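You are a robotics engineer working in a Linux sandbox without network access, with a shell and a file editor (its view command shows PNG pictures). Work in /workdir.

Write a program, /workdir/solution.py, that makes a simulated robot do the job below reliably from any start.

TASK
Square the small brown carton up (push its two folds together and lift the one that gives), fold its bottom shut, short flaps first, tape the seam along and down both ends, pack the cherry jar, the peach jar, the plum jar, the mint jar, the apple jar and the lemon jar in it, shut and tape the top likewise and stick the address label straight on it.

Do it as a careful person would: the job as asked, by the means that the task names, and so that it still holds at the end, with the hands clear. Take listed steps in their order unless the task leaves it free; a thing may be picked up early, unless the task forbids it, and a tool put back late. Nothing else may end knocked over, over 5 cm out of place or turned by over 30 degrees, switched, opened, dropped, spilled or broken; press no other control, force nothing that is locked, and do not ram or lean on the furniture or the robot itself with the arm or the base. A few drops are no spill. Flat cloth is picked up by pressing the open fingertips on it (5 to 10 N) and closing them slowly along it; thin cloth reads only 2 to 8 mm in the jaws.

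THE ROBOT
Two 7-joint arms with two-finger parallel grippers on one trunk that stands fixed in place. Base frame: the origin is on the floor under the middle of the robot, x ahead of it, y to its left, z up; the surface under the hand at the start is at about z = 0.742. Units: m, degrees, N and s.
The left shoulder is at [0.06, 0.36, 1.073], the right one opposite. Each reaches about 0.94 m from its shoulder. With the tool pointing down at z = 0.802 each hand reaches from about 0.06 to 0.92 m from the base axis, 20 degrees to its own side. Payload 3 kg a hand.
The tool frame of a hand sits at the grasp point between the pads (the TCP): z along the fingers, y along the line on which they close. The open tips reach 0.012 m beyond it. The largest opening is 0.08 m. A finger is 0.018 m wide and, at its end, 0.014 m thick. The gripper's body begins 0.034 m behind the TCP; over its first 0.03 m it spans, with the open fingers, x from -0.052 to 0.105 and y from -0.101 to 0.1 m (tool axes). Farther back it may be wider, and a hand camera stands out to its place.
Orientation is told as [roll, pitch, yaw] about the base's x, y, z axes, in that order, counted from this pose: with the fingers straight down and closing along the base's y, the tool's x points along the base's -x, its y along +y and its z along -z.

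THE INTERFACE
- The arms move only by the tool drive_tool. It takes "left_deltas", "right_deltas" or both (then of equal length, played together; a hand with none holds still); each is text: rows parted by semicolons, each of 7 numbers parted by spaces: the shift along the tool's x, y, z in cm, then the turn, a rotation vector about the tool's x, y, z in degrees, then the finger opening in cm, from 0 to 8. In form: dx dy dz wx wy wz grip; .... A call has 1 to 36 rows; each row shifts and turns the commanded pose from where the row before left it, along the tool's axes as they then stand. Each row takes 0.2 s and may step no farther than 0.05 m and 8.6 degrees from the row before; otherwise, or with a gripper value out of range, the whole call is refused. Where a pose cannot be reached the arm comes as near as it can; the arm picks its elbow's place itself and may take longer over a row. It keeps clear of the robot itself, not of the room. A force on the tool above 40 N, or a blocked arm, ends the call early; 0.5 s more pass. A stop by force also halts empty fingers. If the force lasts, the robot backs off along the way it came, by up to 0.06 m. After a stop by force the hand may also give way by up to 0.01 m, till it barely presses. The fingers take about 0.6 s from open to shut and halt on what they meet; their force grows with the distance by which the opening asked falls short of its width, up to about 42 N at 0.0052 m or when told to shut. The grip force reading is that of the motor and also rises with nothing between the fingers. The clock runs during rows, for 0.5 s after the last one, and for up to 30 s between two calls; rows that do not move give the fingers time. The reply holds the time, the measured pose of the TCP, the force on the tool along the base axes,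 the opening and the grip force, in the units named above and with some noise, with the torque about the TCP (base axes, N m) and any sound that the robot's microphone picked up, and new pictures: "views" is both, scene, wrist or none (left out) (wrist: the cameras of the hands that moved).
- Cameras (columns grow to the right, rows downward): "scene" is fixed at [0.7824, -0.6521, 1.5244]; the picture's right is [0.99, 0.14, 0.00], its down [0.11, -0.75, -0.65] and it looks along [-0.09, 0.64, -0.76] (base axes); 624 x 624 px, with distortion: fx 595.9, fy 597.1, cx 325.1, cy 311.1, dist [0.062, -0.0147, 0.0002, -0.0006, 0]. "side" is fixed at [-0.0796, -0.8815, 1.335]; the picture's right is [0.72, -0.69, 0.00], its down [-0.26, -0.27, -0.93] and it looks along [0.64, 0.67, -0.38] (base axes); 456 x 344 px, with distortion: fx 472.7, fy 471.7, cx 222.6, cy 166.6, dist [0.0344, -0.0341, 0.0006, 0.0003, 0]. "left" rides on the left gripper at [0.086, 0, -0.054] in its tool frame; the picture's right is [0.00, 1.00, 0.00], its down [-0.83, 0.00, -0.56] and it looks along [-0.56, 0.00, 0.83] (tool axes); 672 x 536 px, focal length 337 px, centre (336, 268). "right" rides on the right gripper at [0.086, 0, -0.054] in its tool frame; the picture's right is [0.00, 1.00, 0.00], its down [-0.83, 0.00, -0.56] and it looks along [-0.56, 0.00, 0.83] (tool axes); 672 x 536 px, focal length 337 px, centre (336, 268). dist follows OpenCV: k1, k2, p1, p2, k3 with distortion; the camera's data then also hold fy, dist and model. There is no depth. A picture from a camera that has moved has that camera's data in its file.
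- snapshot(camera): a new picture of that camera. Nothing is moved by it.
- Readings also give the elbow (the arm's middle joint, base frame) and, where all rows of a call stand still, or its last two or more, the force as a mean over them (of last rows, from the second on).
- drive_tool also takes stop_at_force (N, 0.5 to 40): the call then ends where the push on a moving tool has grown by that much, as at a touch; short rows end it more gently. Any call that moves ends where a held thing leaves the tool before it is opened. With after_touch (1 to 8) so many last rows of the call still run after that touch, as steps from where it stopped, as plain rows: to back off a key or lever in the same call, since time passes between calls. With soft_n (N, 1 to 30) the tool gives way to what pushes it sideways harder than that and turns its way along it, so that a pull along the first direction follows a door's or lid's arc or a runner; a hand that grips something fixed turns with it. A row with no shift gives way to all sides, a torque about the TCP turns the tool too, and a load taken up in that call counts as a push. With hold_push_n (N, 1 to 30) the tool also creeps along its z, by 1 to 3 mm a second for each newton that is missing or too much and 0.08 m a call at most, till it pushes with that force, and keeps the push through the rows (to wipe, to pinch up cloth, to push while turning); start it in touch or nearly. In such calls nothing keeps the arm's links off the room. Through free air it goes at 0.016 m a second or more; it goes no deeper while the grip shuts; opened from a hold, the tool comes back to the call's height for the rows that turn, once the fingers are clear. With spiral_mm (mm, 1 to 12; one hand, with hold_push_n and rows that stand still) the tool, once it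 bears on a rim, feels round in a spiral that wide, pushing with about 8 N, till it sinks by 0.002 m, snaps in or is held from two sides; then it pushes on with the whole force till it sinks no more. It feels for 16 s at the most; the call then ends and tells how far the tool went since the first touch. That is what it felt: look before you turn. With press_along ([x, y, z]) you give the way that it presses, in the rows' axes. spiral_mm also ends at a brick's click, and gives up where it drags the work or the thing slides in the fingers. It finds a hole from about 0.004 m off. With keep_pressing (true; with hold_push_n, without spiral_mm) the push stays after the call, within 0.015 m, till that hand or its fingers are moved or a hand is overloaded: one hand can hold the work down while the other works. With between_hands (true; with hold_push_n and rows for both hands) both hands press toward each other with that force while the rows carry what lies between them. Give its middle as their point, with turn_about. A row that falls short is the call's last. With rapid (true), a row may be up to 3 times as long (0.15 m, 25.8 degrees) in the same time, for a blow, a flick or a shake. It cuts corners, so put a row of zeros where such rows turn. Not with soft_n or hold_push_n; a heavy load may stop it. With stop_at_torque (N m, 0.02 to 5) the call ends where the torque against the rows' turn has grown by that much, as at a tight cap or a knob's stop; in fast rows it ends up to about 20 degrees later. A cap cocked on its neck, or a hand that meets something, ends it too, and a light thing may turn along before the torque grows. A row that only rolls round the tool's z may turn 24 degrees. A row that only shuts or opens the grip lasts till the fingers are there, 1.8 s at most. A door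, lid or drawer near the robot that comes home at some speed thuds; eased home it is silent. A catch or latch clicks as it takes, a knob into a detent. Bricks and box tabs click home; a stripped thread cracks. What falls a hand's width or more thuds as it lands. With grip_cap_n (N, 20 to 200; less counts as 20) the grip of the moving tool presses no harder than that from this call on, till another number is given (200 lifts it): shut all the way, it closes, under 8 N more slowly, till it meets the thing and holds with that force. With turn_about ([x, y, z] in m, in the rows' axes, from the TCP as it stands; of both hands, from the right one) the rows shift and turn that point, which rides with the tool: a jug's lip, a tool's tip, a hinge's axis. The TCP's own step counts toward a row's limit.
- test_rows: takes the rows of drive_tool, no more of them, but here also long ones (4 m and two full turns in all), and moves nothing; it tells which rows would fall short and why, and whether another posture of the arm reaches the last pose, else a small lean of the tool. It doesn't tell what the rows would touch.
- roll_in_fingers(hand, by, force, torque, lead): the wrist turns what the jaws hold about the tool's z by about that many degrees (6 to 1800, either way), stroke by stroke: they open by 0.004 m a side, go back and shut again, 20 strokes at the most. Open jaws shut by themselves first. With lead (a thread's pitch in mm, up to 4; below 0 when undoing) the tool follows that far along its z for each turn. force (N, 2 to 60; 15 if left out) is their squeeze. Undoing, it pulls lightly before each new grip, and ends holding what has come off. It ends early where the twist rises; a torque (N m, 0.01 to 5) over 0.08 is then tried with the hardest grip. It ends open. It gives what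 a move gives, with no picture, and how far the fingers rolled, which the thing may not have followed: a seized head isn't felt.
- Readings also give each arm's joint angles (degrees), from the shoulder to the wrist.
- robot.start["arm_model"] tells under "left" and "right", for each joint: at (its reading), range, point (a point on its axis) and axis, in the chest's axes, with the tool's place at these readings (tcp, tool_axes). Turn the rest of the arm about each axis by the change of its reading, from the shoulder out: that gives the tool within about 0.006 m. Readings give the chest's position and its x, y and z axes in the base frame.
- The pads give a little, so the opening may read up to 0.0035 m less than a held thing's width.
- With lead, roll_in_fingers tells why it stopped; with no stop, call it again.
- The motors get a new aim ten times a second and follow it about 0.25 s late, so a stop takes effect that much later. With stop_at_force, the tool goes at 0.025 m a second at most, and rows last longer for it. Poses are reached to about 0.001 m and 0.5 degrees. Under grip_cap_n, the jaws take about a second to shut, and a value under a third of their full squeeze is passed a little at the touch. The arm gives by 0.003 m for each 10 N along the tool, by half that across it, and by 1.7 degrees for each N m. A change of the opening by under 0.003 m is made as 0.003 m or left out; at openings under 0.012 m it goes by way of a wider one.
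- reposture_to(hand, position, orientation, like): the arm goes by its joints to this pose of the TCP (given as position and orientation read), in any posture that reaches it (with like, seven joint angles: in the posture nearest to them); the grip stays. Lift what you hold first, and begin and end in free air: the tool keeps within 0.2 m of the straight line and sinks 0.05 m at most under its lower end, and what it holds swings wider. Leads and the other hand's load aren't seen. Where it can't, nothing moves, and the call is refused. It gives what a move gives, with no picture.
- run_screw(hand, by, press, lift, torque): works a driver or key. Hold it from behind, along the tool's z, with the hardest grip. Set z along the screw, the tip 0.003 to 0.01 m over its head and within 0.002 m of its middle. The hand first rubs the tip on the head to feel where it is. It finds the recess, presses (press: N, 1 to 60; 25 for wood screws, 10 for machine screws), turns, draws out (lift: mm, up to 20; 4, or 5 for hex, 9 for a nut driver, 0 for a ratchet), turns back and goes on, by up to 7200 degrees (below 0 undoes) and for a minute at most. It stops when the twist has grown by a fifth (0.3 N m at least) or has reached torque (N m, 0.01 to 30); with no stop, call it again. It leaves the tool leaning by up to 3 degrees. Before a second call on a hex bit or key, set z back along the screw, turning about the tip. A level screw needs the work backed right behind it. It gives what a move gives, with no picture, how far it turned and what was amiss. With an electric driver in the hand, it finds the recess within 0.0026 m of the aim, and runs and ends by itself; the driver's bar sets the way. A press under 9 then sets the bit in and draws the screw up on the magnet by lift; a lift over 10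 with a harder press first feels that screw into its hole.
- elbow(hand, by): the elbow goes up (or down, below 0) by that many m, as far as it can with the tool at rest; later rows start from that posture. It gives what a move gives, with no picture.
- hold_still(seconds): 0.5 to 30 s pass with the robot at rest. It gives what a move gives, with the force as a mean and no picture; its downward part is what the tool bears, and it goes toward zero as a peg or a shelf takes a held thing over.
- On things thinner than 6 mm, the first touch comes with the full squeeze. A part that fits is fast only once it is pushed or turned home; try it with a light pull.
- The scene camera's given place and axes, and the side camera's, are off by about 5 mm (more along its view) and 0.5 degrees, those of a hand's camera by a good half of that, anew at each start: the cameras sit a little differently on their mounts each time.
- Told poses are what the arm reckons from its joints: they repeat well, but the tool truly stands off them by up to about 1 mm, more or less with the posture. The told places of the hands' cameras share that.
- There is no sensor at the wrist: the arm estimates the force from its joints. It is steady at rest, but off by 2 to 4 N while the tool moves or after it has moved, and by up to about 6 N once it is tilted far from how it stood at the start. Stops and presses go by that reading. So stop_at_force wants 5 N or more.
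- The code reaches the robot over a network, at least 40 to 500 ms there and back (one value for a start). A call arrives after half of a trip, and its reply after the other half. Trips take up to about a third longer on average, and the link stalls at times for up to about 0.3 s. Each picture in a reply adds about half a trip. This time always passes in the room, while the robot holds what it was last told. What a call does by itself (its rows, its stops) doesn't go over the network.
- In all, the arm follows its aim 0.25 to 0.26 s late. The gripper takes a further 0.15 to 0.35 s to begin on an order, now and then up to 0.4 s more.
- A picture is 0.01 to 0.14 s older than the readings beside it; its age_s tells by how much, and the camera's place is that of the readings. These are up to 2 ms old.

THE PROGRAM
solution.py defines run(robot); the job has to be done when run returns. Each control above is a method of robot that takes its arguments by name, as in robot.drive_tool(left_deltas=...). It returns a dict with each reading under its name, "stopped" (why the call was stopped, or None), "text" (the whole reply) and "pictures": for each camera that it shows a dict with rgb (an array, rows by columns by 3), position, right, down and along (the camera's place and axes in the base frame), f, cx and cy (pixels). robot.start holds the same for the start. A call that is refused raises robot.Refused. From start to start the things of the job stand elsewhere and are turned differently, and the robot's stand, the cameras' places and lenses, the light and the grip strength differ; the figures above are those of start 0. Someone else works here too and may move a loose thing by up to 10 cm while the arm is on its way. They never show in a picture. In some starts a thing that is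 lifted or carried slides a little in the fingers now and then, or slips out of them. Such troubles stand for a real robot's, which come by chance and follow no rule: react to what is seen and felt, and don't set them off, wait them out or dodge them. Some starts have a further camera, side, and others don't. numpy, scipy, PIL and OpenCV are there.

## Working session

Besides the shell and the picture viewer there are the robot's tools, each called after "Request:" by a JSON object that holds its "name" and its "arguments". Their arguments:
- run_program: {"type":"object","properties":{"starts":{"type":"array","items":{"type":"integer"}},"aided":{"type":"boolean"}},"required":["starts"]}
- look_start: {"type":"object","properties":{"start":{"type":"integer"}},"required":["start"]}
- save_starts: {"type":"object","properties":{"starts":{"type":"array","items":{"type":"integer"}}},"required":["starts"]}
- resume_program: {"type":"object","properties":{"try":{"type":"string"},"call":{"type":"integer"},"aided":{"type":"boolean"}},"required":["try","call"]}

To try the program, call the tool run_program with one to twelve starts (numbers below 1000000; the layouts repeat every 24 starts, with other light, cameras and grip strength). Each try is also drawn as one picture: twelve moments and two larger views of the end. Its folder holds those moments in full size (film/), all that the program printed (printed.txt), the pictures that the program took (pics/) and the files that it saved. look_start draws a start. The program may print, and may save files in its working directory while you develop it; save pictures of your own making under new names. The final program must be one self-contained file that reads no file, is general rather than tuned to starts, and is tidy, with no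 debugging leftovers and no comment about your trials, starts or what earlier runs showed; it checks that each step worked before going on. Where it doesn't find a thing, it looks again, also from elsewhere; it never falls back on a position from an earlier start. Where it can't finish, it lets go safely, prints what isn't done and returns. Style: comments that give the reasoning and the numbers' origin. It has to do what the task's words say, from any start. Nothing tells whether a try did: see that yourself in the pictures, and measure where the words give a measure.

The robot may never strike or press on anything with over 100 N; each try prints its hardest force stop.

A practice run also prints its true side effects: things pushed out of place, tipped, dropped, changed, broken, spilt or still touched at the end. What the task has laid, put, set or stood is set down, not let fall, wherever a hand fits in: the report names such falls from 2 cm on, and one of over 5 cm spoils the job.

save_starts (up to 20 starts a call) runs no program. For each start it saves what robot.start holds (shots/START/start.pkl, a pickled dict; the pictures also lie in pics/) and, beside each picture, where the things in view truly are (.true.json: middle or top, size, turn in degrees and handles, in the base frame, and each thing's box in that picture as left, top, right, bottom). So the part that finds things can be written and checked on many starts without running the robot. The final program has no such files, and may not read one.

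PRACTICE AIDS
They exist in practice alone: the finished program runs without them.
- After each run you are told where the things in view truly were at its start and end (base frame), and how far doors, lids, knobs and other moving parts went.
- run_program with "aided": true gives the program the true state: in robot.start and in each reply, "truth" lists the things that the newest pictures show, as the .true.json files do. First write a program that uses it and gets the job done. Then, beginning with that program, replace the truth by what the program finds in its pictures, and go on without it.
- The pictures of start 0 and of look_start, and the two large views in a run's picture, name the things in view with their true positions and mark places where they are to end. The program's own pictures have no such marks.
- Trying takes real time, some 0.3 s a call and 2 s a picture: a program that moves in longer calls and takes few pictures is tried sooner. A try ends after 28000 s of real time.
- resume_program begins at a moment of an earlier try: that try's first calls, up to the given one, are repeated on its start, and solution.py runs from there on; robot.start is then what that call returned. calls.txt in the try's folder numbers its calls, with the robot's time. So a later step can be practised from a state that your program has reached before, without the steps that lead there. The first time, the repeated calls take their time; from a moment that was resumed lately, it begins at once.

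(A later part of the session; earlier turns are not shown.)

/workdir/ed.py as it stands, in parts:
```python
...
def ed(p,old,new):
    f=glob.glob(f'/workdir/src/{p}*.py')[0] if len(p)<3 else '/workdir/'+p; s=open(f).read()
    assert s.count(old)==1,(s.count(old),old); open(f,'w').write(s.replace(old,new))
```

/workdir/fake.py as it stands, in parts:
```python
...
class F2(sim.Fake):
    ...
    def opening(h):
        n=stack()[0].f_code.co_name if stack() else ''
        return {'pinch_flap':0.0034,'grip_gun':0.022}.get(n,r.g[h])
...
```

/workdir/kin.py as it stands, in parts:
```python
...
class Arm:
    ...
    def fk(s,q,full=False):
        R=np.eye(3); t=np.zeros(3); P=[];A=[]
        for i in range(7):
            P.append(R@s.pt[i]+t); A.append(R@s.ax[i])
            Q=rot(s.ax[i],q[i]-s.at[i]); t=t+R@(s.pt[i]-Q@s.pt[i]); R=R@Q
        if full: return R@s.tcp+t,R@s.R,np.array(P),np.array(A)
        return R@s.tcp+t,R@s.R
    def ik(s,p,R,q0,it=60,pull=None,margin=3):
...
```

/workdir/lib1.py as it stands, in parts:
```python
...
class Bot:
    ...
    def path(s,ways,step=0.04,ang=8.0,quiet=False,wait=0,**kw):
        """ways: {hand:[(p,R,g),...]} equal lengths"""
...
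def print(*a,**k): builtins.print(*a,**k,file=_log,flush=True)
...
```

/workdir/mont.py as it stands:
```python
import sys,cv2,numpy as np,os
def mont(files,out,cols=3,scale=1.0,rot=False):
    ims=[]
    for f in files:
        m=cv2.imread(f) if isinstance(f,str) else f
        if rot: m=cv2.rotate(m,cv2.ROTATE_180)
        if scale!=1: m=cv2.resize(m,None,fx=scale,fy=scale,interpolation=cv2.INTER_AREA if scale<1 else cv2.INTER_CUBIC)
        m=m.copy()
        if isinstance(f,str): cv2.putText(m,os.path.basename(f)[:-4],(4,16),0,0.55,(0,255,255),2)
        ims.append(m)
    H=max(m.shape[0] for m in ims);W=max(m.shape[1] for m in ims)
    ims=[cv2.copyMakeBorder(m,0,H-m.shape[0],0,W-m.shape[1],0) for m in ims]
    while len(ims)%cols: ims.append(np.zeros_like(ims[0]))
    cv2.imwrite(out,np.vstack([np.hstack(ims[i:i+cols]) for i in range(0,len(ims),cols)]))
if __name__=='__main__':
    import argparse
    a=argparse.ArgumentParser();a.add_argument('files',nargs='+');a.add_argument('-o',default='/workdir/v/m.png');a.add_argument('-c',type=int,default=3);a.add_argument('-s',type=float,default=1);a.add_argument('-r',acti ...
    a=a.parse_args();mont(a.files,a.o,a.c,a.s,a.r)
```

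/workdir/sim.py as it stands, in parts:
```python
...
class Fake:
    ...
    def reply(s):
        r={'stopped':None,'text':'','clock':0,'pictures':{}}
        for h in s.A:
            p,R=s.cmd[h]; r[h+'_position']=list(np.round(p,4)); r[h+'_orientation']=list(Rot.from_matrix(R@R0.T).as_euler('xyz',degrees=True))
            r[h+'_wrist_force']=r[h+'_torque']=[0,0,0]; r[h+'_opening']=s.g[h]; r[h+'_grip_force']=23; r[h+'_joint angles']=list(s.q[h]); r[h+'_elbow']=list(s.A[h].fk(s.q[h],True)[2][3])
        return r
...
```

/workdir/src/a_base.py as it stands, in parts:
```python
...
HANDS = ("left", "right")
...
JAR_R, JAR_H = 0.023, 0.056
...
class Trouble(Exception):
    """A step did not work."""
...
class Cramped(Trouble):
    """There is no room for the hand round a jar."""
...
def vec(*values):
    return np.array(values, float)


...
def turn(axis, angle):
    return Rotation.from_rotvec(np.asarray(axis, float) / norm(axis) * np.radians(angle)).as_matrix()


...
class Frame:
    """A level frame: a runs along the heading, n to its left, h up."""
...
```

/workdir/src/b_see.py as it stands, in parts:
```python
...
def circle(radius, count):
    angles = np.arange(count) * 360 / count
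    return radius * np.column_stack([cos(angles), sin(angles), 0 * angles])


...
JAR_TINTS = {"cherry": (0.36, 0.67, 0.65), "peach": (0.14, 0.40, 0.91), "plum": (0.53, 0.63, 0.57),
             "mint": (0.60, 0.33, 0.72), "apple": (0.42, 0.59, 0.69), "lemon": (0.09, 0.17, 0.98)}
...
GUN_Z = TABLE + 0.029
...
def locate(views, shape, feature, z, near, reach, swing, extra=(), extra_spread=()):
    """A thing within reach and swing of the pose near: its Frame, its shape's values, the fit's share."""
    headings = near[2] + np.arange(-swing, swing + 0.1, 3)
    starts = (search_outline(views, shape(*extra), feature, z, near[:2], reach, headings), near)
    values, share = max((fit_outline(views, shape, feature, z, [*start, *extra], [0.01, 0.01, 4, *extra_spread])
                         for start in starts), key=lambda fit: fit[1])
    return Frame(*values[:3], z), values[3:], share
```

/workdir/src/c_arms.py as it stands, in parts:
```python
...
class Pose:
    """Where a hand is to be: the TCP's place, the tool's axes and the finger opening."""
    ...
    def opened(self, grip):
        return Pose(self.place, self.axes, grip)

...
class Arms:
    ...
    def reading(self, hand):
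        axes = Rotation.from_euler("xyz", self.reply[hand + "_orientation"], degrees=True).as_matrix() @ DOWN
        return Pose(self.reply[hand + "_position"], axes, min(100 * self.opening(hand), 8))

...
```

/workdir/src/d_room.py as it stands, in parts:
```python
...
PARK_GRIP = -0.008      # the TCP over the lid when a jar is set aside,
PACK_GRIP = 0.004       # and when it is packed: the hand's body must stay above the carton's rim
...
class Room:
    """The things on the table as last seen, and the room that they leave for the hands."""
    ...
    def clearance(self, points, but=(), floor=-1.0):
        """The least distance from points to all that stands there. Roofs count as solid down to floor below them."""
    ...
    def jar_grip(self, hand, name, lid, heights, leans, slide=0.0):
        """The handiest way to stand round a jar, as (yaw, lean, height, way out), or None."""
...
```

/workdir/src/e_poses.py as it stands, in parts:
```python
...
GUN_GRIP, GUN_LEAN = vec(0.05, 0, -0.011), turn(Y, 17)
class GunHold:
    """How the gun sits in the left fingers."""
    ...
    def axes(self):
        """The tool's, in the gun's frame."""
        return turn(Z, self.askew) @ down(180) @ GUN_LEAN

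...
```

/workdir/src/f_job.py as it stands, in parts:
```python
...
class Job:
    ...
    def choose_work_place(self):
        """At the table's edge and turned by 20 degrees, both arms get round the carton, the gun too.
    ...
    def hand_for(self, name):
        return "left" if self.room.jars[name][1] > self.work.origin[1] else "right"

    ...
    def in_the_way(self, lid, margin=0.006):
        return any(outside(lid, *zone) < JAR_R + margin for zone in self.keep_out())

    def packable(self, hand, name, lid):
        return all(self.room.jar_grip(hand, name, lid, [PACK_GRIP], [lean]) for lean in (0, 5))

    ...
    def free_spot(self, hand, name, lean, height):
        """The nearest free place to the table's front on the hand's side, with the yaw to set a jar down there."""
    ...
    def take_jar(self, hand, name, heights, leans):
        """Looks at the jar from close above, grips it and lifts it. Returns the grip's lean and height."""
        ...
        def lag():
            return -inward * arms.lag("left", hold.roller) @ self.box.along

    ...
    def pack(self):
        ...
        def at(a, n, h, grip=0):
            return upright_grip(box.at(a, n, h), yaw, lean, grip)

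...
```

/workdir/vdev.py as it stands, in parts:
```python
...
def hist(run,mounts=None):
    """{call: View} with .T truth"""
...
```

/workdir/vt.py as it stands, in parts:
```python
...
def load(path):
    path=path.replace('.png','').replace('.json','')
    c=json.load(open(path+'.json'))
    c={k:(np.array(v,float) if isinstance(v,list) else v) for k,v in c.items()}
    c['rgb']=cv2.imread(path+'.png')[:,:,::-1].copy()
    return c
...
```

```bash
cd /workdir; cat ed.py; python3 - <<'E'
from ed import ed
# 1 stops reset both hands
ed('c','''        for hand in hands if failed else ():
            self.aim[hand] = self.reading(hand).opened(self.aim[hand].grip)
''','''        for hand in HANDS if reply["stopped"] else hands if failed else ():  # a stop also drops the other hand's aim
            self.aim[hand] = self.reading(hand).opened(self.aim[hand].grip)
''')
ed('c','''        free, gone, behind, touches = self.lag(hand, point), 0, 0, []
''','''        free, width, gone, behind, touches = self.lag(hand, point), self.opening(hand), 0, 0, []
''')
ed('c','''            touches += [gone - behind] * int(behind > 0.0018)  # less may be the joints' friction
''','''            if self.aim[hand].grip == 0 and self.opening(hand) > width + 0.0002:
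                behind = lag  # what the fingers hold begins to turn in them and so takes no more
            touches += [gone - behind] * int(behind > 0.0018)  # less may be the joints' friction
''')
# jars
ed('d','''    def notice_jars(self''','''    def any_grip(self, hand, name, heights, leans):
        """From under a roof a jar is drawn out level."""
        grips = (self.jar_grip(hand, name, self.jars[name], heights, leans, slide)
                 for slide in (0, 0.02, -0.02, 0.04, -0.04, 0.06, -0.06))
        return next(filter(None, grips), None)

    def notice_jars(self''')
ed('d','''PACK_GRIP = 0.004       # and when it is packed: the hand's body must stay above the carton's rim
''','''PACK_GRIP = 0.004       # and when it is packed: the hand's body must stay above the carton's rim
PARKING = (PARK_GRIP, PACK_GRIP), sorted(range(-44, 45, 4), key=abs)  # the heights and leans open to the former
''')
ed('f','''            slides = (0, 0.02, -0.02, 0.04, -0.04, 0.06, -0.06)  # from under a roof it is drawn out level
            grip = next(filter(None, (room.jar_grip(hand, name, lid, heights, leans, slide) for slide in slides)), None)
''','''            grip = room.any_grip(hand, name, heights, leans)
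''')
ed('f','''        """Where the carton or the hands will come down to a jar's height."""
''','''        """Where the carton or the hands will come down to a jar's height before the jars are packed."""
        if self.room.carton:
            return []
''')
ed('f','''(self.room.gun, (0.03, 0.07), (-0.055, 0.055))]''','''(self.room.gun, *OVER_HANDLE)]''')
ed('e','''GUN_GRIP, GUN_LEAN = vec(0.05, 0, -0.011), turn(Y, 17)
''','''GUN_GRIP, GUN_LEAN = vec(0.05, 0, -0.011), turn(Y, 17)
OVER_HANDLE = (0.01, 0.065), (-0.101, 0.101)  # there the hand's body comes lower than a jar's lid
''')
ed('f','''    def clear_the_table(self):
        """Sets aside the jars that are in the way, and those that an upright hand cannot take. Near ones go first."""
        for _ in range(2 * len(JAR_TINTS)):
            jars = self.room.jars
            due = [name for name, lid in jars.items()
                   if self.in_the_way(lid) or not self.packable(self.hand_for(name), name, lid)]
            if not due:
                return
            self.carry(min(due, key=lambda name: jars[name][0]), self.set_aside)
        raise Trouble("the jars cannot be cleared away")
''','''    def must_move(self, name):
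        """Whether a jar can be taken and is in the way, or has a better place where an upright hand gets at it."""
        hand, lid = self.hand_for(name), self.room.jars[name]
        if not self.in_the_way(lid) and self.packable(hand, name, lid):
            return False
        grip = self.room.any_grip(hand, name, *PARKING)
        return bool(grip and self.free_spot(hand, name, *grip[1:3], self.in_the_way(lid)))

    def clear_the_table(self):
        """Near jars go first, which makes room for a hand that leans over to the far ones."""
        jars = self.room.jars
        for _ in range(2 * len(JAR_TINTS)):
            name = next(filter(self.must_move, sorted(jars, key=lambda name: jars[name][0])), None)
            if not name:
                break
            self.carry(name, self.set_aside)
        if any(self.in_the_way(lid, 0) for lid in jars.values()):
            raise Trouble("the jars cannot be cleared away")
''')
ed('f','''    def free_spot(self, hand, name, lean, height):
        """The nearest free place to the table's front on the hand's side, with the yaw to set a jar down there."""
''','''    def free_spot(self, hand, name, lean, height, at_need):
        """The free place nearest the table's front on the hand's side and the yaw to set a jar down there, or None.

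        At need it may be one from which the jar has to be moved once more before it is packed.
        """
''')
ed('f','''        for space in (0.022, 0.012):
            for spot in spots:
                foot = spot + circle(JAR_R, 12) - JAR_H * Z
                if self.in_the_way(spot, 0.012) or room.clearance(foot, [name]) < space:
                    continue
                grip = room.jar_grip(hand, name, spot, [height], [lean])
                if grip and self.packable(hand, name, spot):
                    return spot, grip[0]
        raise Trouble(f"no room for the {name} jar")
''','''        spots = [spot for spot in spots if not self.in_the_way(spot, 0.012)]
        for space, final in [(0.022, True), (0.012, True)] + [(0.008, False)] * at_need:
            for spot in spots:
                if room.clearance(spot + circle(JAR_R, 12) - JAR_H * Z, [name]) > space:
                    grip = room.jar_grip(hand, name, spot, [height], [lean])
                    if grip and (not final or self.packable(hand, name, spot)):
                        return spot, grip[0]
        return None
''')
ed('f','''        lean, height = self.take_jar(hand, name, (PARK_GRIP, PACK_GRIP), sorted(range(-44, 45, 4), key=abs))
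        spot, yaw = self.free_spot(hand, name, lean, height)
''','''        lean, height = self.take_jar(hand, name, *PARKING)
        found = self.free_spot(hand, name, lean, height, True)
        if not found:
            raise Trouble(f"no room for the {name} jar")
        spot, yaw = found
''')
E
cat > plan.py <<'E'
"""jar planning only. plan.py [n random variants] ; layouts from v/lay*.pkl and batch runs"""
import sys,glob,pickle,time,numpy as np
G={'__name__':'sol'}
exec(compile(''.join(open(f).read() for f in sorted(glob.glob('/workdir/src/*.py'))),'sol','exec'),G)
globals().update({k:v for k,v in G.items() if k[0]!='_'})
def unpack(o):
    if isinstance(o,tuple) and o and isinstance(o[0],str): return {"F":Frame,"P":Pose}[o[0]](*o[1:])
    if isinstance(o,dict): return {k:unpack(v) for k,v in o.items()}
    return o
class J(Job):
    def __init__(s,ck):
        s.room=Room(); s.__dict__.update(ck['job']); s.room.__dict__.update(ck['room']); s.out=[]
    def carry(s,name,errand,*d):
        hand=s.hand_for(name); lid=s.room.jars[name]
        if errand==s.set_aside:
            g=s.room.any_grip(hand,name,*PARKING)
            if not g: raise Trouble('no grip '+name)
            f=s.free_spot(hand,name,g[1],g[2],True)
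            if not f: raise Trouble('no room '+name)
            s.room.jars[name]=f[0]; s.out.append('%s%s%s>%.2f,%.2f'%('*'*bool(s.room.carton),name[:2],'(%d)'%g[1] if g[1] else '',*f[0][:2]))
        else:
            if not s.room.any_grip(hand,name,[PACK_GRIP],[d[3]]): raise Cramped(name)
            del s.room.jars[name]
        return True
    def flank(s): raise StopIteration
def one(f,seed):
    ck=unpack(pickle.load(open(f,'rb'))); j=J(ck); rng=np.random.default_rng(seed)
    if seed:
        for n in j.room.jars: j.room.jars[n]=j.room.jars[n]+np.append(rng.normal(0,0.0012,2),0)
        j.room.front+=rng.normal(0,0.002); j.room.right+=rng.normal(0,0.003)
        for F in (j.room.gun,j.room.label,j.room.leaflet): F.origin[:2]+=rng.normal(0,0.001,2)
    j.choose_work_place(); t=time.time()
    try:
        j.clear_the_table(); j.box=j.work; j.pack()
    except StopIteration: r='ok'
    except Trouble as e: r='FAIL '+str(e)
    return r,' '.join(j.out),time.time()-t
if __name__=='__main__':
    from multiprocessing import Pool
    n=int(sys.argv[1]); fs=sys.argv[2:] or [f'/workdir/v/lay{i}.pkl' for i in range(24)]
    with Pool(2) as p:
        for f in fs:
            rs=p.starmap(one,[(f,s) for s in range(n)])
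            print(f.split('/')[-1] if 'lay' in f else f.split('/')[-2],rs[0][0],rs[0][1],'t%.0f'%max(r[2] for r in rs),'late',sum('*' in r[1] for r in rs),*[r[0]+' '+r[1] for r in rs[1:] if r[0]!='ok'],flush=True)
E
nproc; time python3 plan.py 2 runs/078_start102/ck1.pkl runs/078_start107/ck1.pkl; time python3 plan.py 2
```

```text
"""ed(file_prefix, old, new): exact unique replace in src"""
import glob
def ed(p,old,new):
    f=glob.glob(f'/workdir/src/{p}*.py')[0] if len(p)<3 else '/workdir/'+p; s=open(f).read()
    assert s.count(old)==1,(s.count(old),old); open(f,'w').write(s.replace(old,new))
2
078_start102 ok ch>0.64,0.42 pe>0.59,0.56 ap>0.79,-0.10 *mi(20)>0.59,-0.17 t3 late 2
078_start107 ok mi>0.59,-0.26 le>0.64,-0.21 ch>0.59,0.51 pe>0.59,0.58 ap>0.78,-0.12 pl>0.59,0.41 t2 late 0
lay0.pkl ok ch>0.59,0.36 ap>0.59,-0.25 pe>0.59,0.43 pl>0.59,0.26 le(20)>0.59,-0.32 t2 late 0
lay1.pkl ok ch>0.59,0.47 pe>0.59,0.54 ap>0.59,-0.22 pl>0.65,0.40 le(32)>0.59,-0.29 t2 late 0
lay2.pkl ok ch>0.59,0.41 pe>0.59,0.48 t1 late 0
lay3.pkl ok ch>0.59,0.30 mi>0.59,-0.23 pe>0.59,0.37 ap(-40)>0.59,-0.30 t2 late 0
lay4.pkl ok le>0.59,-0.24 ch>0.59,0.32 pe>0.59,0.39 mi>0.59,-0.33 pl>0.59,0.46 t2 late 0
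lay5.pkl ok pe>0.59,0.32 ap>0.64,-0.28 ch>0.59,0.39 le>0.59,-0.41 pl(12)>0.68,0.27 t2 late 0
lay6.pkl ok ch>0.59,0.53 pe>0.64,0.42 ap>0.59,-0.27 mi(20)>0.79,-0.11 t2 late 0
lay7.pkl ok ch>0.59,0.23 ap>0.59,-0.23 le(-16)>0.66,-0.21 pe>0.59,0.30 pl>0.59,0.37 mi(24)>0.64,-0.28 t4 late 0
lay8.pkl ok mi>0.59,-0.23 ch>0.59,0.33 pe>0.59,0.40 pl>0.59,0.47 t1 late 0
lay9.pkl ok ch>0.59,0.33 mi>0.59,-0.36 pe>0.59,0.43 t1 late 0
lay10.pkl ok mi>0.59,-0.24 ch>0.59,0.52 pe>0.80,0.27 le>0.64,-0.29 t1 late 0
lay11.pkl ok mi>0.59,-0.26 le>0.64,-0.21 ch>0.59,0.51 pe>0.59,0.58 ap>0.77,-0.13 pl>0.59,0.41 t2 late 0
lay12.pkl ok mi>0.80,-0.10 pe>0.59,0.28 pl>0.59,0.43 ap(-32)>0.59,-0.22 t2 late 0
lay13.pkl ok ch>0.59,0.24 pe>0.59,0.31 pl(12)>0.59,0.38 t1 late 0
lay14.pkl ok ch>0.59,0.50 mi>0.59,-0.27 pe>0.59,0.57 le(28)>0.76,-0.11 t2 late 0
lay15.pkl ok ch>0.59,0.23 mi>0.59,-0.23 pe>0.59,0.30 le>0.74,-0.22 pl>0.59,0.37 t2 late 0
lay16.pkl ok ap>0.63,-0.20 ch>0.59,0.56 pe>0.75,0.37 mi>0.68,-0.14 t1 late 0
lay17.pkl ok ch>0.59,0.25 ap>0.59,-0.23 pe>0.59,0.32 pl(4)>0.59,0.39 t1 late 0
lay18.pkl ok le>0.59,-0.29 ch>0.59,0.52 pe>0.59,0.59 pl>0.59,0.41 mi(20)>0.78,-0.12 t2 late 0
lay19.pkl ok mi>0.59,-0.31 ch>0.59,0.31 ap>0.59,-0.38 pe>0.59,0.38 pl(24)>0.59,0.45 t2 late 0
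lay20.pkl ok ch>0.59,0.23 ap>0.59,-0.24 pe>0.59,0.30 t1 late 0
lay21.pkl ok mi>0.80,-0.12 ch>0.59,0.51 pe>0.59,0.58 le>0.59,-0.29 pl>0.59,0.41 t2 late 0
lay22.pkl ok ch>0.59,0.31 pe>0.59,0.48 ap>0.59,-0.29 pl>0.59,0.37 t1 late 0
lay23.pkl ok ch>0.59,0.41 pe>0.59,0.48 ap>0.59,-0.23 pl>0.59,0.31 t1 late 0
real	0m5.033s
user	0m9.696s
sys	0m0.044s

real	0m40.396s
user	1m19.280s
sys	0m0.077s
```

```bash
cd /workdir; cat sim.py | head -90; sed -n 1,50p kin.py | cut -c1-170; cat vdev.py
```

```text
"""offline kinematic stand-in for the robot: postures, reach, arm-arm and arm-wall clearance"""
import numpy as np, kin
from kin import Rot,Arm,rot
from scipy.spatial import cKDTree
R0=np.diag([-1.,1,-1])
def boxpts(x,y,z,d=0.008):
    g=[np.linspace(a,b,max(2,int((b-a)/d)+1)) for a,b in(x,y,z)]
    P=np.stack(np.meshgrid(*g,indexing='ij'),-1).reshape(-1,3)
    on=np.zeros(len(P),bool)
    for i in range(3): on|=(P[:,i]==g[i][0])|(P[:,i]==g[i][-1])
    return P[on]
def _body():
    B=boxpts((-.031,.031),(-.1,.1),(-.1,-.034)); B[:,0]*=np.interp(abs(B[:,1]),[0.03,0.1],[1,0.65])
    a=np.linspace(0,6.28,24); W=np.array([[.045*np.cos(t),.045*np.sin(t),z] for t in a for z in np.arange(-.2,-.1,.012)])
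    return np.vstack([B,boxpts((-.052,-.028),(-.016,.016),(-.077,-.04)),boxpts((.079,.105),(-.013,.013),(-.075,-.049)),boxpts((.03,.08),(-.01,.01),(-.085,-.07)),W])
BODY=_body()
def fingers(g):
    F=boxpts((-.009,.009),(0,1),(-.034,.012),0.006); F=F[(F[:,1]==0)|(F[:,1]==1)]; F[:,1]=g/2+F[:,1]*np.interp(F[:,2],[-.02,.008],[.026,.014])
    return np.vstack([F,F*[1,-1,1]])
def links(A,q):
    p,R,P,Ax=A.fk(q,True); S=[]
    for a,b,r in((1,2,.06),(2,3,.06)):
        for t in np.linspace(0,1,7): S.append([*(P[a]+(P[b]-P[a])*t),r])
    sg=1 if A.h=='right' else -1; f=-sg*Ax[4]; y=Ax[5]*sg
    for k in(-.055,0,.055): S.append([*(P[3]+Ax[3]*k),.055])
    for t,k,r in((.34,0,.058),(.3,0,.058),(.25,0,.058),(.2,.02,.055),(.15,.05,.045),(.1,.075,.04),(.05,.085,.042),(0,.08,.05),(0,.04,.048),(0,0,.048)): S.append([*(P[4]+f*t+y*k),r])
    for t in(.03,.07,.11,.14): S.append([*(P[6]-R[:,2]*t),.047])
    return np.array(S),p,R,P
class Fake:
    def __init__(s,start=kin.S,wall=0.53,q=None):
        s.A={h:Arm(h,start) for h in('left','right')}; s.q={h:np.array(q[h] if q else start[h+'_joint angles'],float) for h in s.A}
        s.g={h:0.08 for h in s.A}; s.cmd={h:s.A[h].fk(s.q[h]) for h in s.A}; s.wall=wall; s.start=s.reply(); s.extra=None; s.env=None; s.n=0; s.verbose=True
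    def reply(s):
        r={'stopped':None,'text':'','clock':0,'pictures':{}}
        for h in s.A:
            p,R=s.cmd[h]; r[h+'_position']=list(np.round(p,4)); r[h+'_orientation']=list(Rot.from_matrix(R@R0.T).as_euler('xyz',degrees=True))
            r[h+'_wrist_force']=r[h+'_torque']=[0,0,0]; r[h+'_opening']=s.g[h]; r[h+'_grip_force']=23; r[h+'_joint angles']=list(s.q[h]); r[h+'_elbow']=list(s.A[h].fk(s.q[h],True)[2][3])
        return r
    def measure(s,m):
        L={h:links(s.A[h],s.q[h]) for h in s.A}; H={h:np.vstack([BODY,fingers(s.g[h])])@L[h][2].T+L[h][1] for h in s.A}
        if s.extra is not None: H['left']=np.vstack([H['left'],s.extra@L['left'][2].T+L['left'][1]])
        l,r=L['left'][0],L['right'][0]
        d=min((np.linalg.norm(l[:,None,:3]-r[None,:,:3],axis=2)-l[:,3:]-r[:,3]).min(),(cKDTree(H['left']).query(r[:,:3])[0]-r[:,3]).min(),(cKDTree(H['right']).query(l[:,:3])[0]-l[:,3]).min(),cKDTree(H['left']).query(H['right'][::2])[0].min())
        v={'arms':d,'wall':s.wall-max((l[7:,1]+l[7:,3]).max(),H['left'][:,1].max())}
        for h in s.A:
            v[h[0]+'lim']=np.minimum(s.q[h]-s.A[h].lim[:,0],s.A[h].lim[:,1]-s.q[h]).min()/1000; v[h[0]+'q4']=s.q[h][3]/1000; v[h[0]+'q6']=s.q[h][5]/1000
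            v[h[0]+'z']=min(H[h][:len(BODY),2].min(),(L[h][0][:,2]-L[h][0][:,3]).min())-0.742
            if s.env: v[h[0]+'env']=s.env(H[h][:len(BODY)])
        for k in v: m[k]=min(m.get(k,9),v[k])
    def say(s,m,tag):
        s.n+=1
        if s.verbose: print('%3d'%s.n,tag,' '.join('%s %d'%(k,v*1000) for k,v in m.items() if k in('arms','wall') or (k[0] in tag and v<{'lim':.012,'q4':.055,'q6':.012,'z':.08,'env':.02}[k[1:]])),*[h[0]+str(np.round(s.q[h]).astype(int).tolist()).replace(' ','') for h in s.A if h[0] in tag])
    def drive_tool(s,left_deltas=None,right_deltas=None,**k):
        rows={h:[[float(v) for v in r.split()] for r in d.split(';')] for h,d in(('left',left_deltas),('right',right_deltas)) if d}; m={}; bad=''
        for i in range(len(next(iter(rows.values())))):
            for h in rows:
                r=rows[h][i]; p,R=s.cmd[h]
                for t in(.5,1):
                    c=(p+R@np.array(r[:3])/100*t,R@Rot.from_rotvec(np.array(r[3:6])*t,degrees=True).as_matrix())
                    s.q[h],ok=s.A[h].ik(*c,s.q[h])
                s.cmd[h]=c; s.g[h]=r[6]/100
                if not ok and h not in bad: bad+=' FAIL %s ROW %d'%(h,i)
            s.measure(m)
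        s.say(m,''.join(h[0] for h in rows)+bad.upper()); return s.reply()
    def elbow(s,hand,by):
        A=s.A[hand]; q=s.q[hand]; z0=A.fk(q,True)[2][3][2]; m={}
        for _ in range(150):
            p,R,P,Ax=A.fk(q,True); n=np.linalg.svd(np.vstack([np.cross(Ax,p-P).T,Ax.T]))[2][-1]
            c=[A.ik(*s.cmd[hand],q+sg*2*n)[0] for sg in(1,-1)]; zs=[A.fk(x,True)[2][3][2]*np.sign(by) for x in c]; i=int(np.argmax(zs))
            if zs[i]<=P[3][2]*np.sign(by)+1e-5 or abs(P[3][2]-z0)>=abs(by): break
            q=c[i]
        s.q[hand]=q; s.measure(m); s.say(m,hand[0]+' ELBOW'); return s.reply()
    def reposture_to(s,hand,position,orientation,like):
        c=(np.array(position),kin.rpy(*orientation)); q,ok=s.A[hand].ik(*c,np.array(like,float),pull=np.array(like,float)); q0=s.q[hand]; m={}
        for t in np.linspace(0,1,10): s.q[hand]=q0+(q-q0)*t; s.measure(m)
        s.cmd[hand]=c; s.say(m,hand[0]+' REPOST'+('' if ok else ' FAIL')); return s.reply()
    def hold_still(s,seconds): return s.reply()
    def snapshot(s,camera): return {'pictures':{camera:None}}

GUN=np.vstack([boxpts((-.11,.015),(-.011,.011),(-.018,.018)),boxpts((.0,.125),(-.045,.015),(.022,.028)),np.array([[.081+.051*np.cos(t),-.023+.051*np.sin(t),z] for t in np.linspace(0,6.28,30) for z in(-.026,0,.022)]),boxpts((.125,.194),(.01,.047),(-.027,.028))])
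_c,_s=np.cos(np.radians(17)),np.sin(np.radians(17)); GUN=(GUN-[0,0,.011])@np.array([[_c,0,_s],[0,1,0],[-_s,0,_c]])
def clear(ql,qr,extra=None,g=(0.022,0.08)):
    f=Fake(q={'left':ql,'right':qr}); f.extra=extra; f.g={'left':g[0],'right':g[1]}; m={}; f.measure(m); return round(m['arms']*1000),round(m['wall']*1000)
def why(ql,qr,g=(0.08,0.08),extra=None):
    A={h:Arm(h) for h in('left','right')}; q={'left':np.array(ql,float),'right':np.array(qr,float)}; g=dict(zip(A,g))
    L={h:links(A[h],q[h]) for h in A}; T={h:np.vstack([BODY,fingers(g[h])]) for h in A}
    if extra is not None: T['left']=np.vstack([T['left'],extra])
    H={h:T[h]@L[h][2].T+L[h][1] for h in A}; l,r=L['left'][0],L['right'][0]
    D=np.linalg.norm(l[:,None,:3]-r[None,:,:3],axis=2)-l[:,3:]-r[:,3]; print('link-link %d'%(D.min()*1000),np.unravel_index(D.argmin(),D.shape),end='; ')
    for a,b,S in(('left','right',r),('right','left',l)):
import numpy as np, pickle
from scipy.spatial.transform import Rotation as Rot
from scipy.optimize import least_squares
R0=np.diag([-1.,1.,-1.]); X,Y,Z=np.eye(3)
def rpy(r,p,y): return Rot.from_euler('xyz',[r,p,y],degrees=True).as_matrix()@R0
def rot(ax,deg):
    ax=np.asarray(ax,float); ax=ax/np.linalg.norm(ax); a=np.radians(deg)
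    K=np.array([[0,-ax[2],ax[1]],[ax[2],0,-ax[0]],[-ax[1],ax[0],0]]); return np.eye(3)+np.sin(a)*K+(1-np.cos(a))*K@K
S=pickle.load(open('/workdir/shots/0/start.pkl','rb'))
class Arm:
    def __init__(s,h,start=S):
        m=start['arm_model'][h]; c=np.array(start['chest position'])
        s.at=np.array(m['at']); s.lim=np.array(m['range']); s.pt=np.array(m['point'])+c; s.ax=np.array(m['axis']); s.tcp=np.array(m['tcp'])+c; s.R=np.array(m['tool_axes']
        u,_,vt=np.linalg.svd(s.R); s.R=u@vt; s.h=h
    def fk(s,q,full=False):
        R=np.eye(3); t=np.zeros(3); P=[];A=[]
        for i in range(7):
            P.append(R@s.pt[i]+t); A.append(R@s.ax[i])
            Q=rot(s.ax[i],q[i]-s.at[i]); t=t+R@(s.pt[i]-Q@s.pt[i]); R=R@Q
        if full: return R@s.tcp+t,R@s.R,np.array(P),np.array(A)
        return R@s.tcp+t,R@s.R
    def ik(s,p,R,q0,it=60,pull=None,margin=3):
        q=np.array(q0,float)
        for k in range(it):
            p1,R1,P,A=s.fk(q,True)
            e=np.r_[p-p1,0.3*Rot.from_matrix(R@R1.T).as_rotvec()]
            if np.linalg.norm(e)<2e-4 and (pull is None or k>20): return q,True
            J=np.vstack([np.cross(A,p1-P).T,0.3*A.T])
            lo=q<=s.lim[:,0]+margin+1e-6; hi=q>=s.lim[:,1]-margin-1e-6
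            for _ in range(2):
                Jp=J.T@np.linalg.inv(J@J.T+1e-4*np.eye(6)); d=Jp@e
                if pull is not None and k<=20: d+=0.3*(np.eye(7)-Jp@J)@np.radians(pull-q)
                bad=(lo&(d<0))|(hi&(d>0))
                if not bad.any(): break
                J=J.copy(); J[:,bad]=0
            d*=min(1,0.4/np.abs(d).max()); q=np.clip(q+np.degrees(d),s.lim[:,0]+margin,s.lim[:,1]-margin)
        return q,False
    def all(s,p,R,n=40,seed=0):
        rng=np.random.default_rng(seed); out=[]
        for _ in range(n):
            q0=rng.uniform(s.lim[:,0],s.lim[:,1]); q0[1]=abs(q0[1])*0.8; q0[0]*=0.5
            q,ok=s.ik(np.array(p,float),R,q0)
            if ok: out.append((q,s.fk(q,True)[2]))
        return out
    def report(s,p,R,n=60,k=8):
        o=[(q,P) for q,P in s.all(p,R,n) if abs(q[0])<125]
        o.sort(key=lambda a:a[1][3][1])
        for q,P in o[::max(1,len(o)//k)]: print('   ',np.round(q).astype(int),'elbow',np.round(P[3],2),'wrist',np.round(P[4],2))
        if not o: print('    none')
def frame(z,x):
"""offline access to saved pictures as View objects"""
import sys,glob,json,pickle,cv2,numpy as np
def build(parts=None):
    return ''.join(open(f).read() for f in sorted(glob.glob('/workdir/src/*.py')))
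exec(build())
np.set_printoptions(precision=4,suppress=True,linewidth=200)
def finger_hulls(p,R,g):
    F=np.array([(x,y,z) for x in(-.013,.013) for y,z in((-.004,.016),(.018,.016),(.03,-.02),(.03,-.05),(-.004,-.05))])
    return [p+((F+[0,g/2,0])*[1,s,1])@R.T for s in(1,-1)]
def loadv(path,g=0.08,mount=np.zeros(6)):
    c=json.load(open(path+'.json')); c['rgb']=cv2.imread(path+'.png')[:,:,::-1].copy()
    A=np.column_stack([c['right'],c['down'],c['along']]); C=np.column_stack([(0,1,0),(-.827,0,-.563),(-.563,0,.827)]); R=A@np.linalg.inv(C); p=np.array(c['position'])-R@(0.086,0,-0.054)
    return View(path.split('_')[-1],c,finger_hulls(p,R,g),mount)
def survey(s):
    d=glob.glob(f'/workdir/runs/051_start{s}')[0]
    return [loadv(f[:-4]) for f in sorted(glob.glob(d+'/pics/*t.png'))],pickle.load(open(d+'/truth.pkl','rb'))
NAMES='cherry peach plum mint apple lemon'.split()
from mont import mont
def show(views,outlines=(),out='/workdir/v/m.png',cols=3,scale=0.7,rot=True):
    ims=[]
    for v in views:
        m=np.ascontiguousarray(np.nan_to_num(v.rgb,nan=60).astype(np.uint8)[...,::-1])
        for P in outlines:
            for u in v.pixels(P): cv2.circle(m,(int(np.clip(u[0],-99,999)),int(np.clip(u[1],-99,999))),1,(255,255,0),-1)
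        ims.append(m)
    mont(ims,out,cols=cols,scale=scale,rot=rot)
def unpack(o):
    if isinstance(o,tuple) and o and isinstance(o[0],str): return {"F":Frame,"P":Pose}[o[0]](*o[1:])
    if isinstance(o,dict): return {k:unpack(v) for k,v in o.items()}
    return o
def ckpt(run,i=None):
    f=sorted(glob.glob(f'/workdir/runs/{run}/ck*.pkl'),key=lambda f:int(f.split('ck')[-1][:-4]))[-1] if i is None else f'/workdir/runs/{run}/ck{i}.pkl'
    return unpack(pickle.load(open(f,'rb')))
def hist(run,mounts=None):
    """{call: View} with .T truth"""
    H=pickle.load(open(f'/workdir/runs/{run}/hist.pkl','rb')); files=[f for f in sorted(glob.glob(f'/workdir/runs/{run}/pics/*t.png')) if not f.split('/')[-1].startswith('000')][-len(H):]
    mounts=mounts or ckpt(run)['arms']['mounts']; out={}
    for (n,cam,rep,T),f in zip(H,files):
        assert f.endswith(cam+'.png')
        c=json.load(open(f[:-4]+'.json')); c['rgb']=cv2.imread(f)[:,:,::-1].copy()
        class R: start=rep
        A=Arms(R); A.mounts=mounts; v=out[n]=A.view(cam,c); v.T=T; v.file=f; v.arms=A
    return out
```

```bash
cd /workdir; cat > /tmp/g.py <<'E'
import sys; sys.path.insert(0,'/workdir')
from vdev import *
import time
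H=hist('078_start101')
print([k for k in H if k>438])
def tr(v): g=v.T['red tape gun']; return g['handles'][0][:2],g['yaw']
for ks,near in (((441,443),(.76,.33,5)),((445,),(.76,.33,5)),((455,457),(.713,.304,5)),((459,461),(.713,.304,5)),((467,),(.713,.304,5)),((477,479),(.77,.13,70))):
    vs=[H[k] for k in ks]; t=time.time()
    F,e,s=locate(vs,gun_outline,redness,GUN_Z,near,0.2,180,[0.012],[0.003]); print(ks,F.pose,e,round(s,2),'t%.1f'%(time.time()-t))
import kin,sim
A=kin.Arm('left')
for gy in (0.32,0.52):
  for gx in (0.63,0.78):
    G=Frame(gx,gy,5,GUN_Z); home=Pose(G.at(*GUN_GRIP),G.axes@GunHold().axes,0)
    og=Pose((0.62,0.28,1.1),turn(Y,35)@home.axes,0)
    like=np.array([0,0,0,130,0,60,-175.])
    q,ok=A.ik(og.place,og.axes,like,pull=like)
    hp=home+0.17*Z; like=np.array([-35,42,37,95,-32,37,-169.]); q0,ok0=A.ik(hp.place,hp.axes,like,pull=like)
    P=np.array([A.fk(q0+(q-q0)*t)[0] for t in np.linspace(0,1,6)]); print(q.round(),ok,q0.round(),'dev',np.abs(P-np.linspace(P[0],P[-1],6)).max(0).round(3))
E
python3 /tmp/g.py; grep -h "LOC grip_gun:13[0-9]* gun\|LOC read_room.*gun" runs/07[0-8]*/log.txt | wc -l; for d in runs/0[67]*; do [ -f $d/log.txt ] && grep -h "LOC.*gun_outline" $d/log.txt | awk -v d=$d 'NR>1 && (($4-x)^2+($5-y)^2>0.0004){print d, x,y,"->",$4,$5} {x=$4;y=$5}'; done
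```

```text
[441, 443, 445, 449, 455, 457, 459, 461, 463, 465, 467, 473, 475, 477, 479]
(441, 443) [0.7593 0.3287 5.6743] [0.0112] 0.84 t1.4
(445,) [0.7598 0.33   5.1457] [0.0115] 1.0 t1.3
(455, 457) [ 0.7719  0.1324 69.1833] [0.0134] 0.76 t1.4
(459, 461) [ 0.7661  0.1311 67.2402] [0.0086] 0.65 t1.4
(467,) [ 0.7748  0.1299 70.5253] [0.0122] 0.94 t1.4
(477, 479) [ 0.7722  0.1297 69.5483] [0.0118] 0.61 t1.4
[   5.   14.    3.   94.    0.   91. -167.] True [ -34.   22.   37.  122.  -33.   26. -148.] dev [0.021 0.035 0.025]
[   5.   14.    3.   94.    0.   91. -167.] True [ -22.   45.   32.   84.  -35.   43. -153.] dev [0.013 0.011 0.018]
[   5.   14.    3.   94.    0.   91. -167.] True [ -53.   26.   38.  118.  -26.   26. -173.] dev [0.027 0.026 0.03 ]
[   5.   14.    3.   94.    0.   91. -167.] True [ -37.   49.   33.   79.  -31.   44. -172.] dev [0.023 0.01  0.019]
64
runs/078_start101 0.7598 0.3300 -> 0.6630 0.2367
runs/078_start106 0.6452 0.4649 -> 0.6267 0.4396
```

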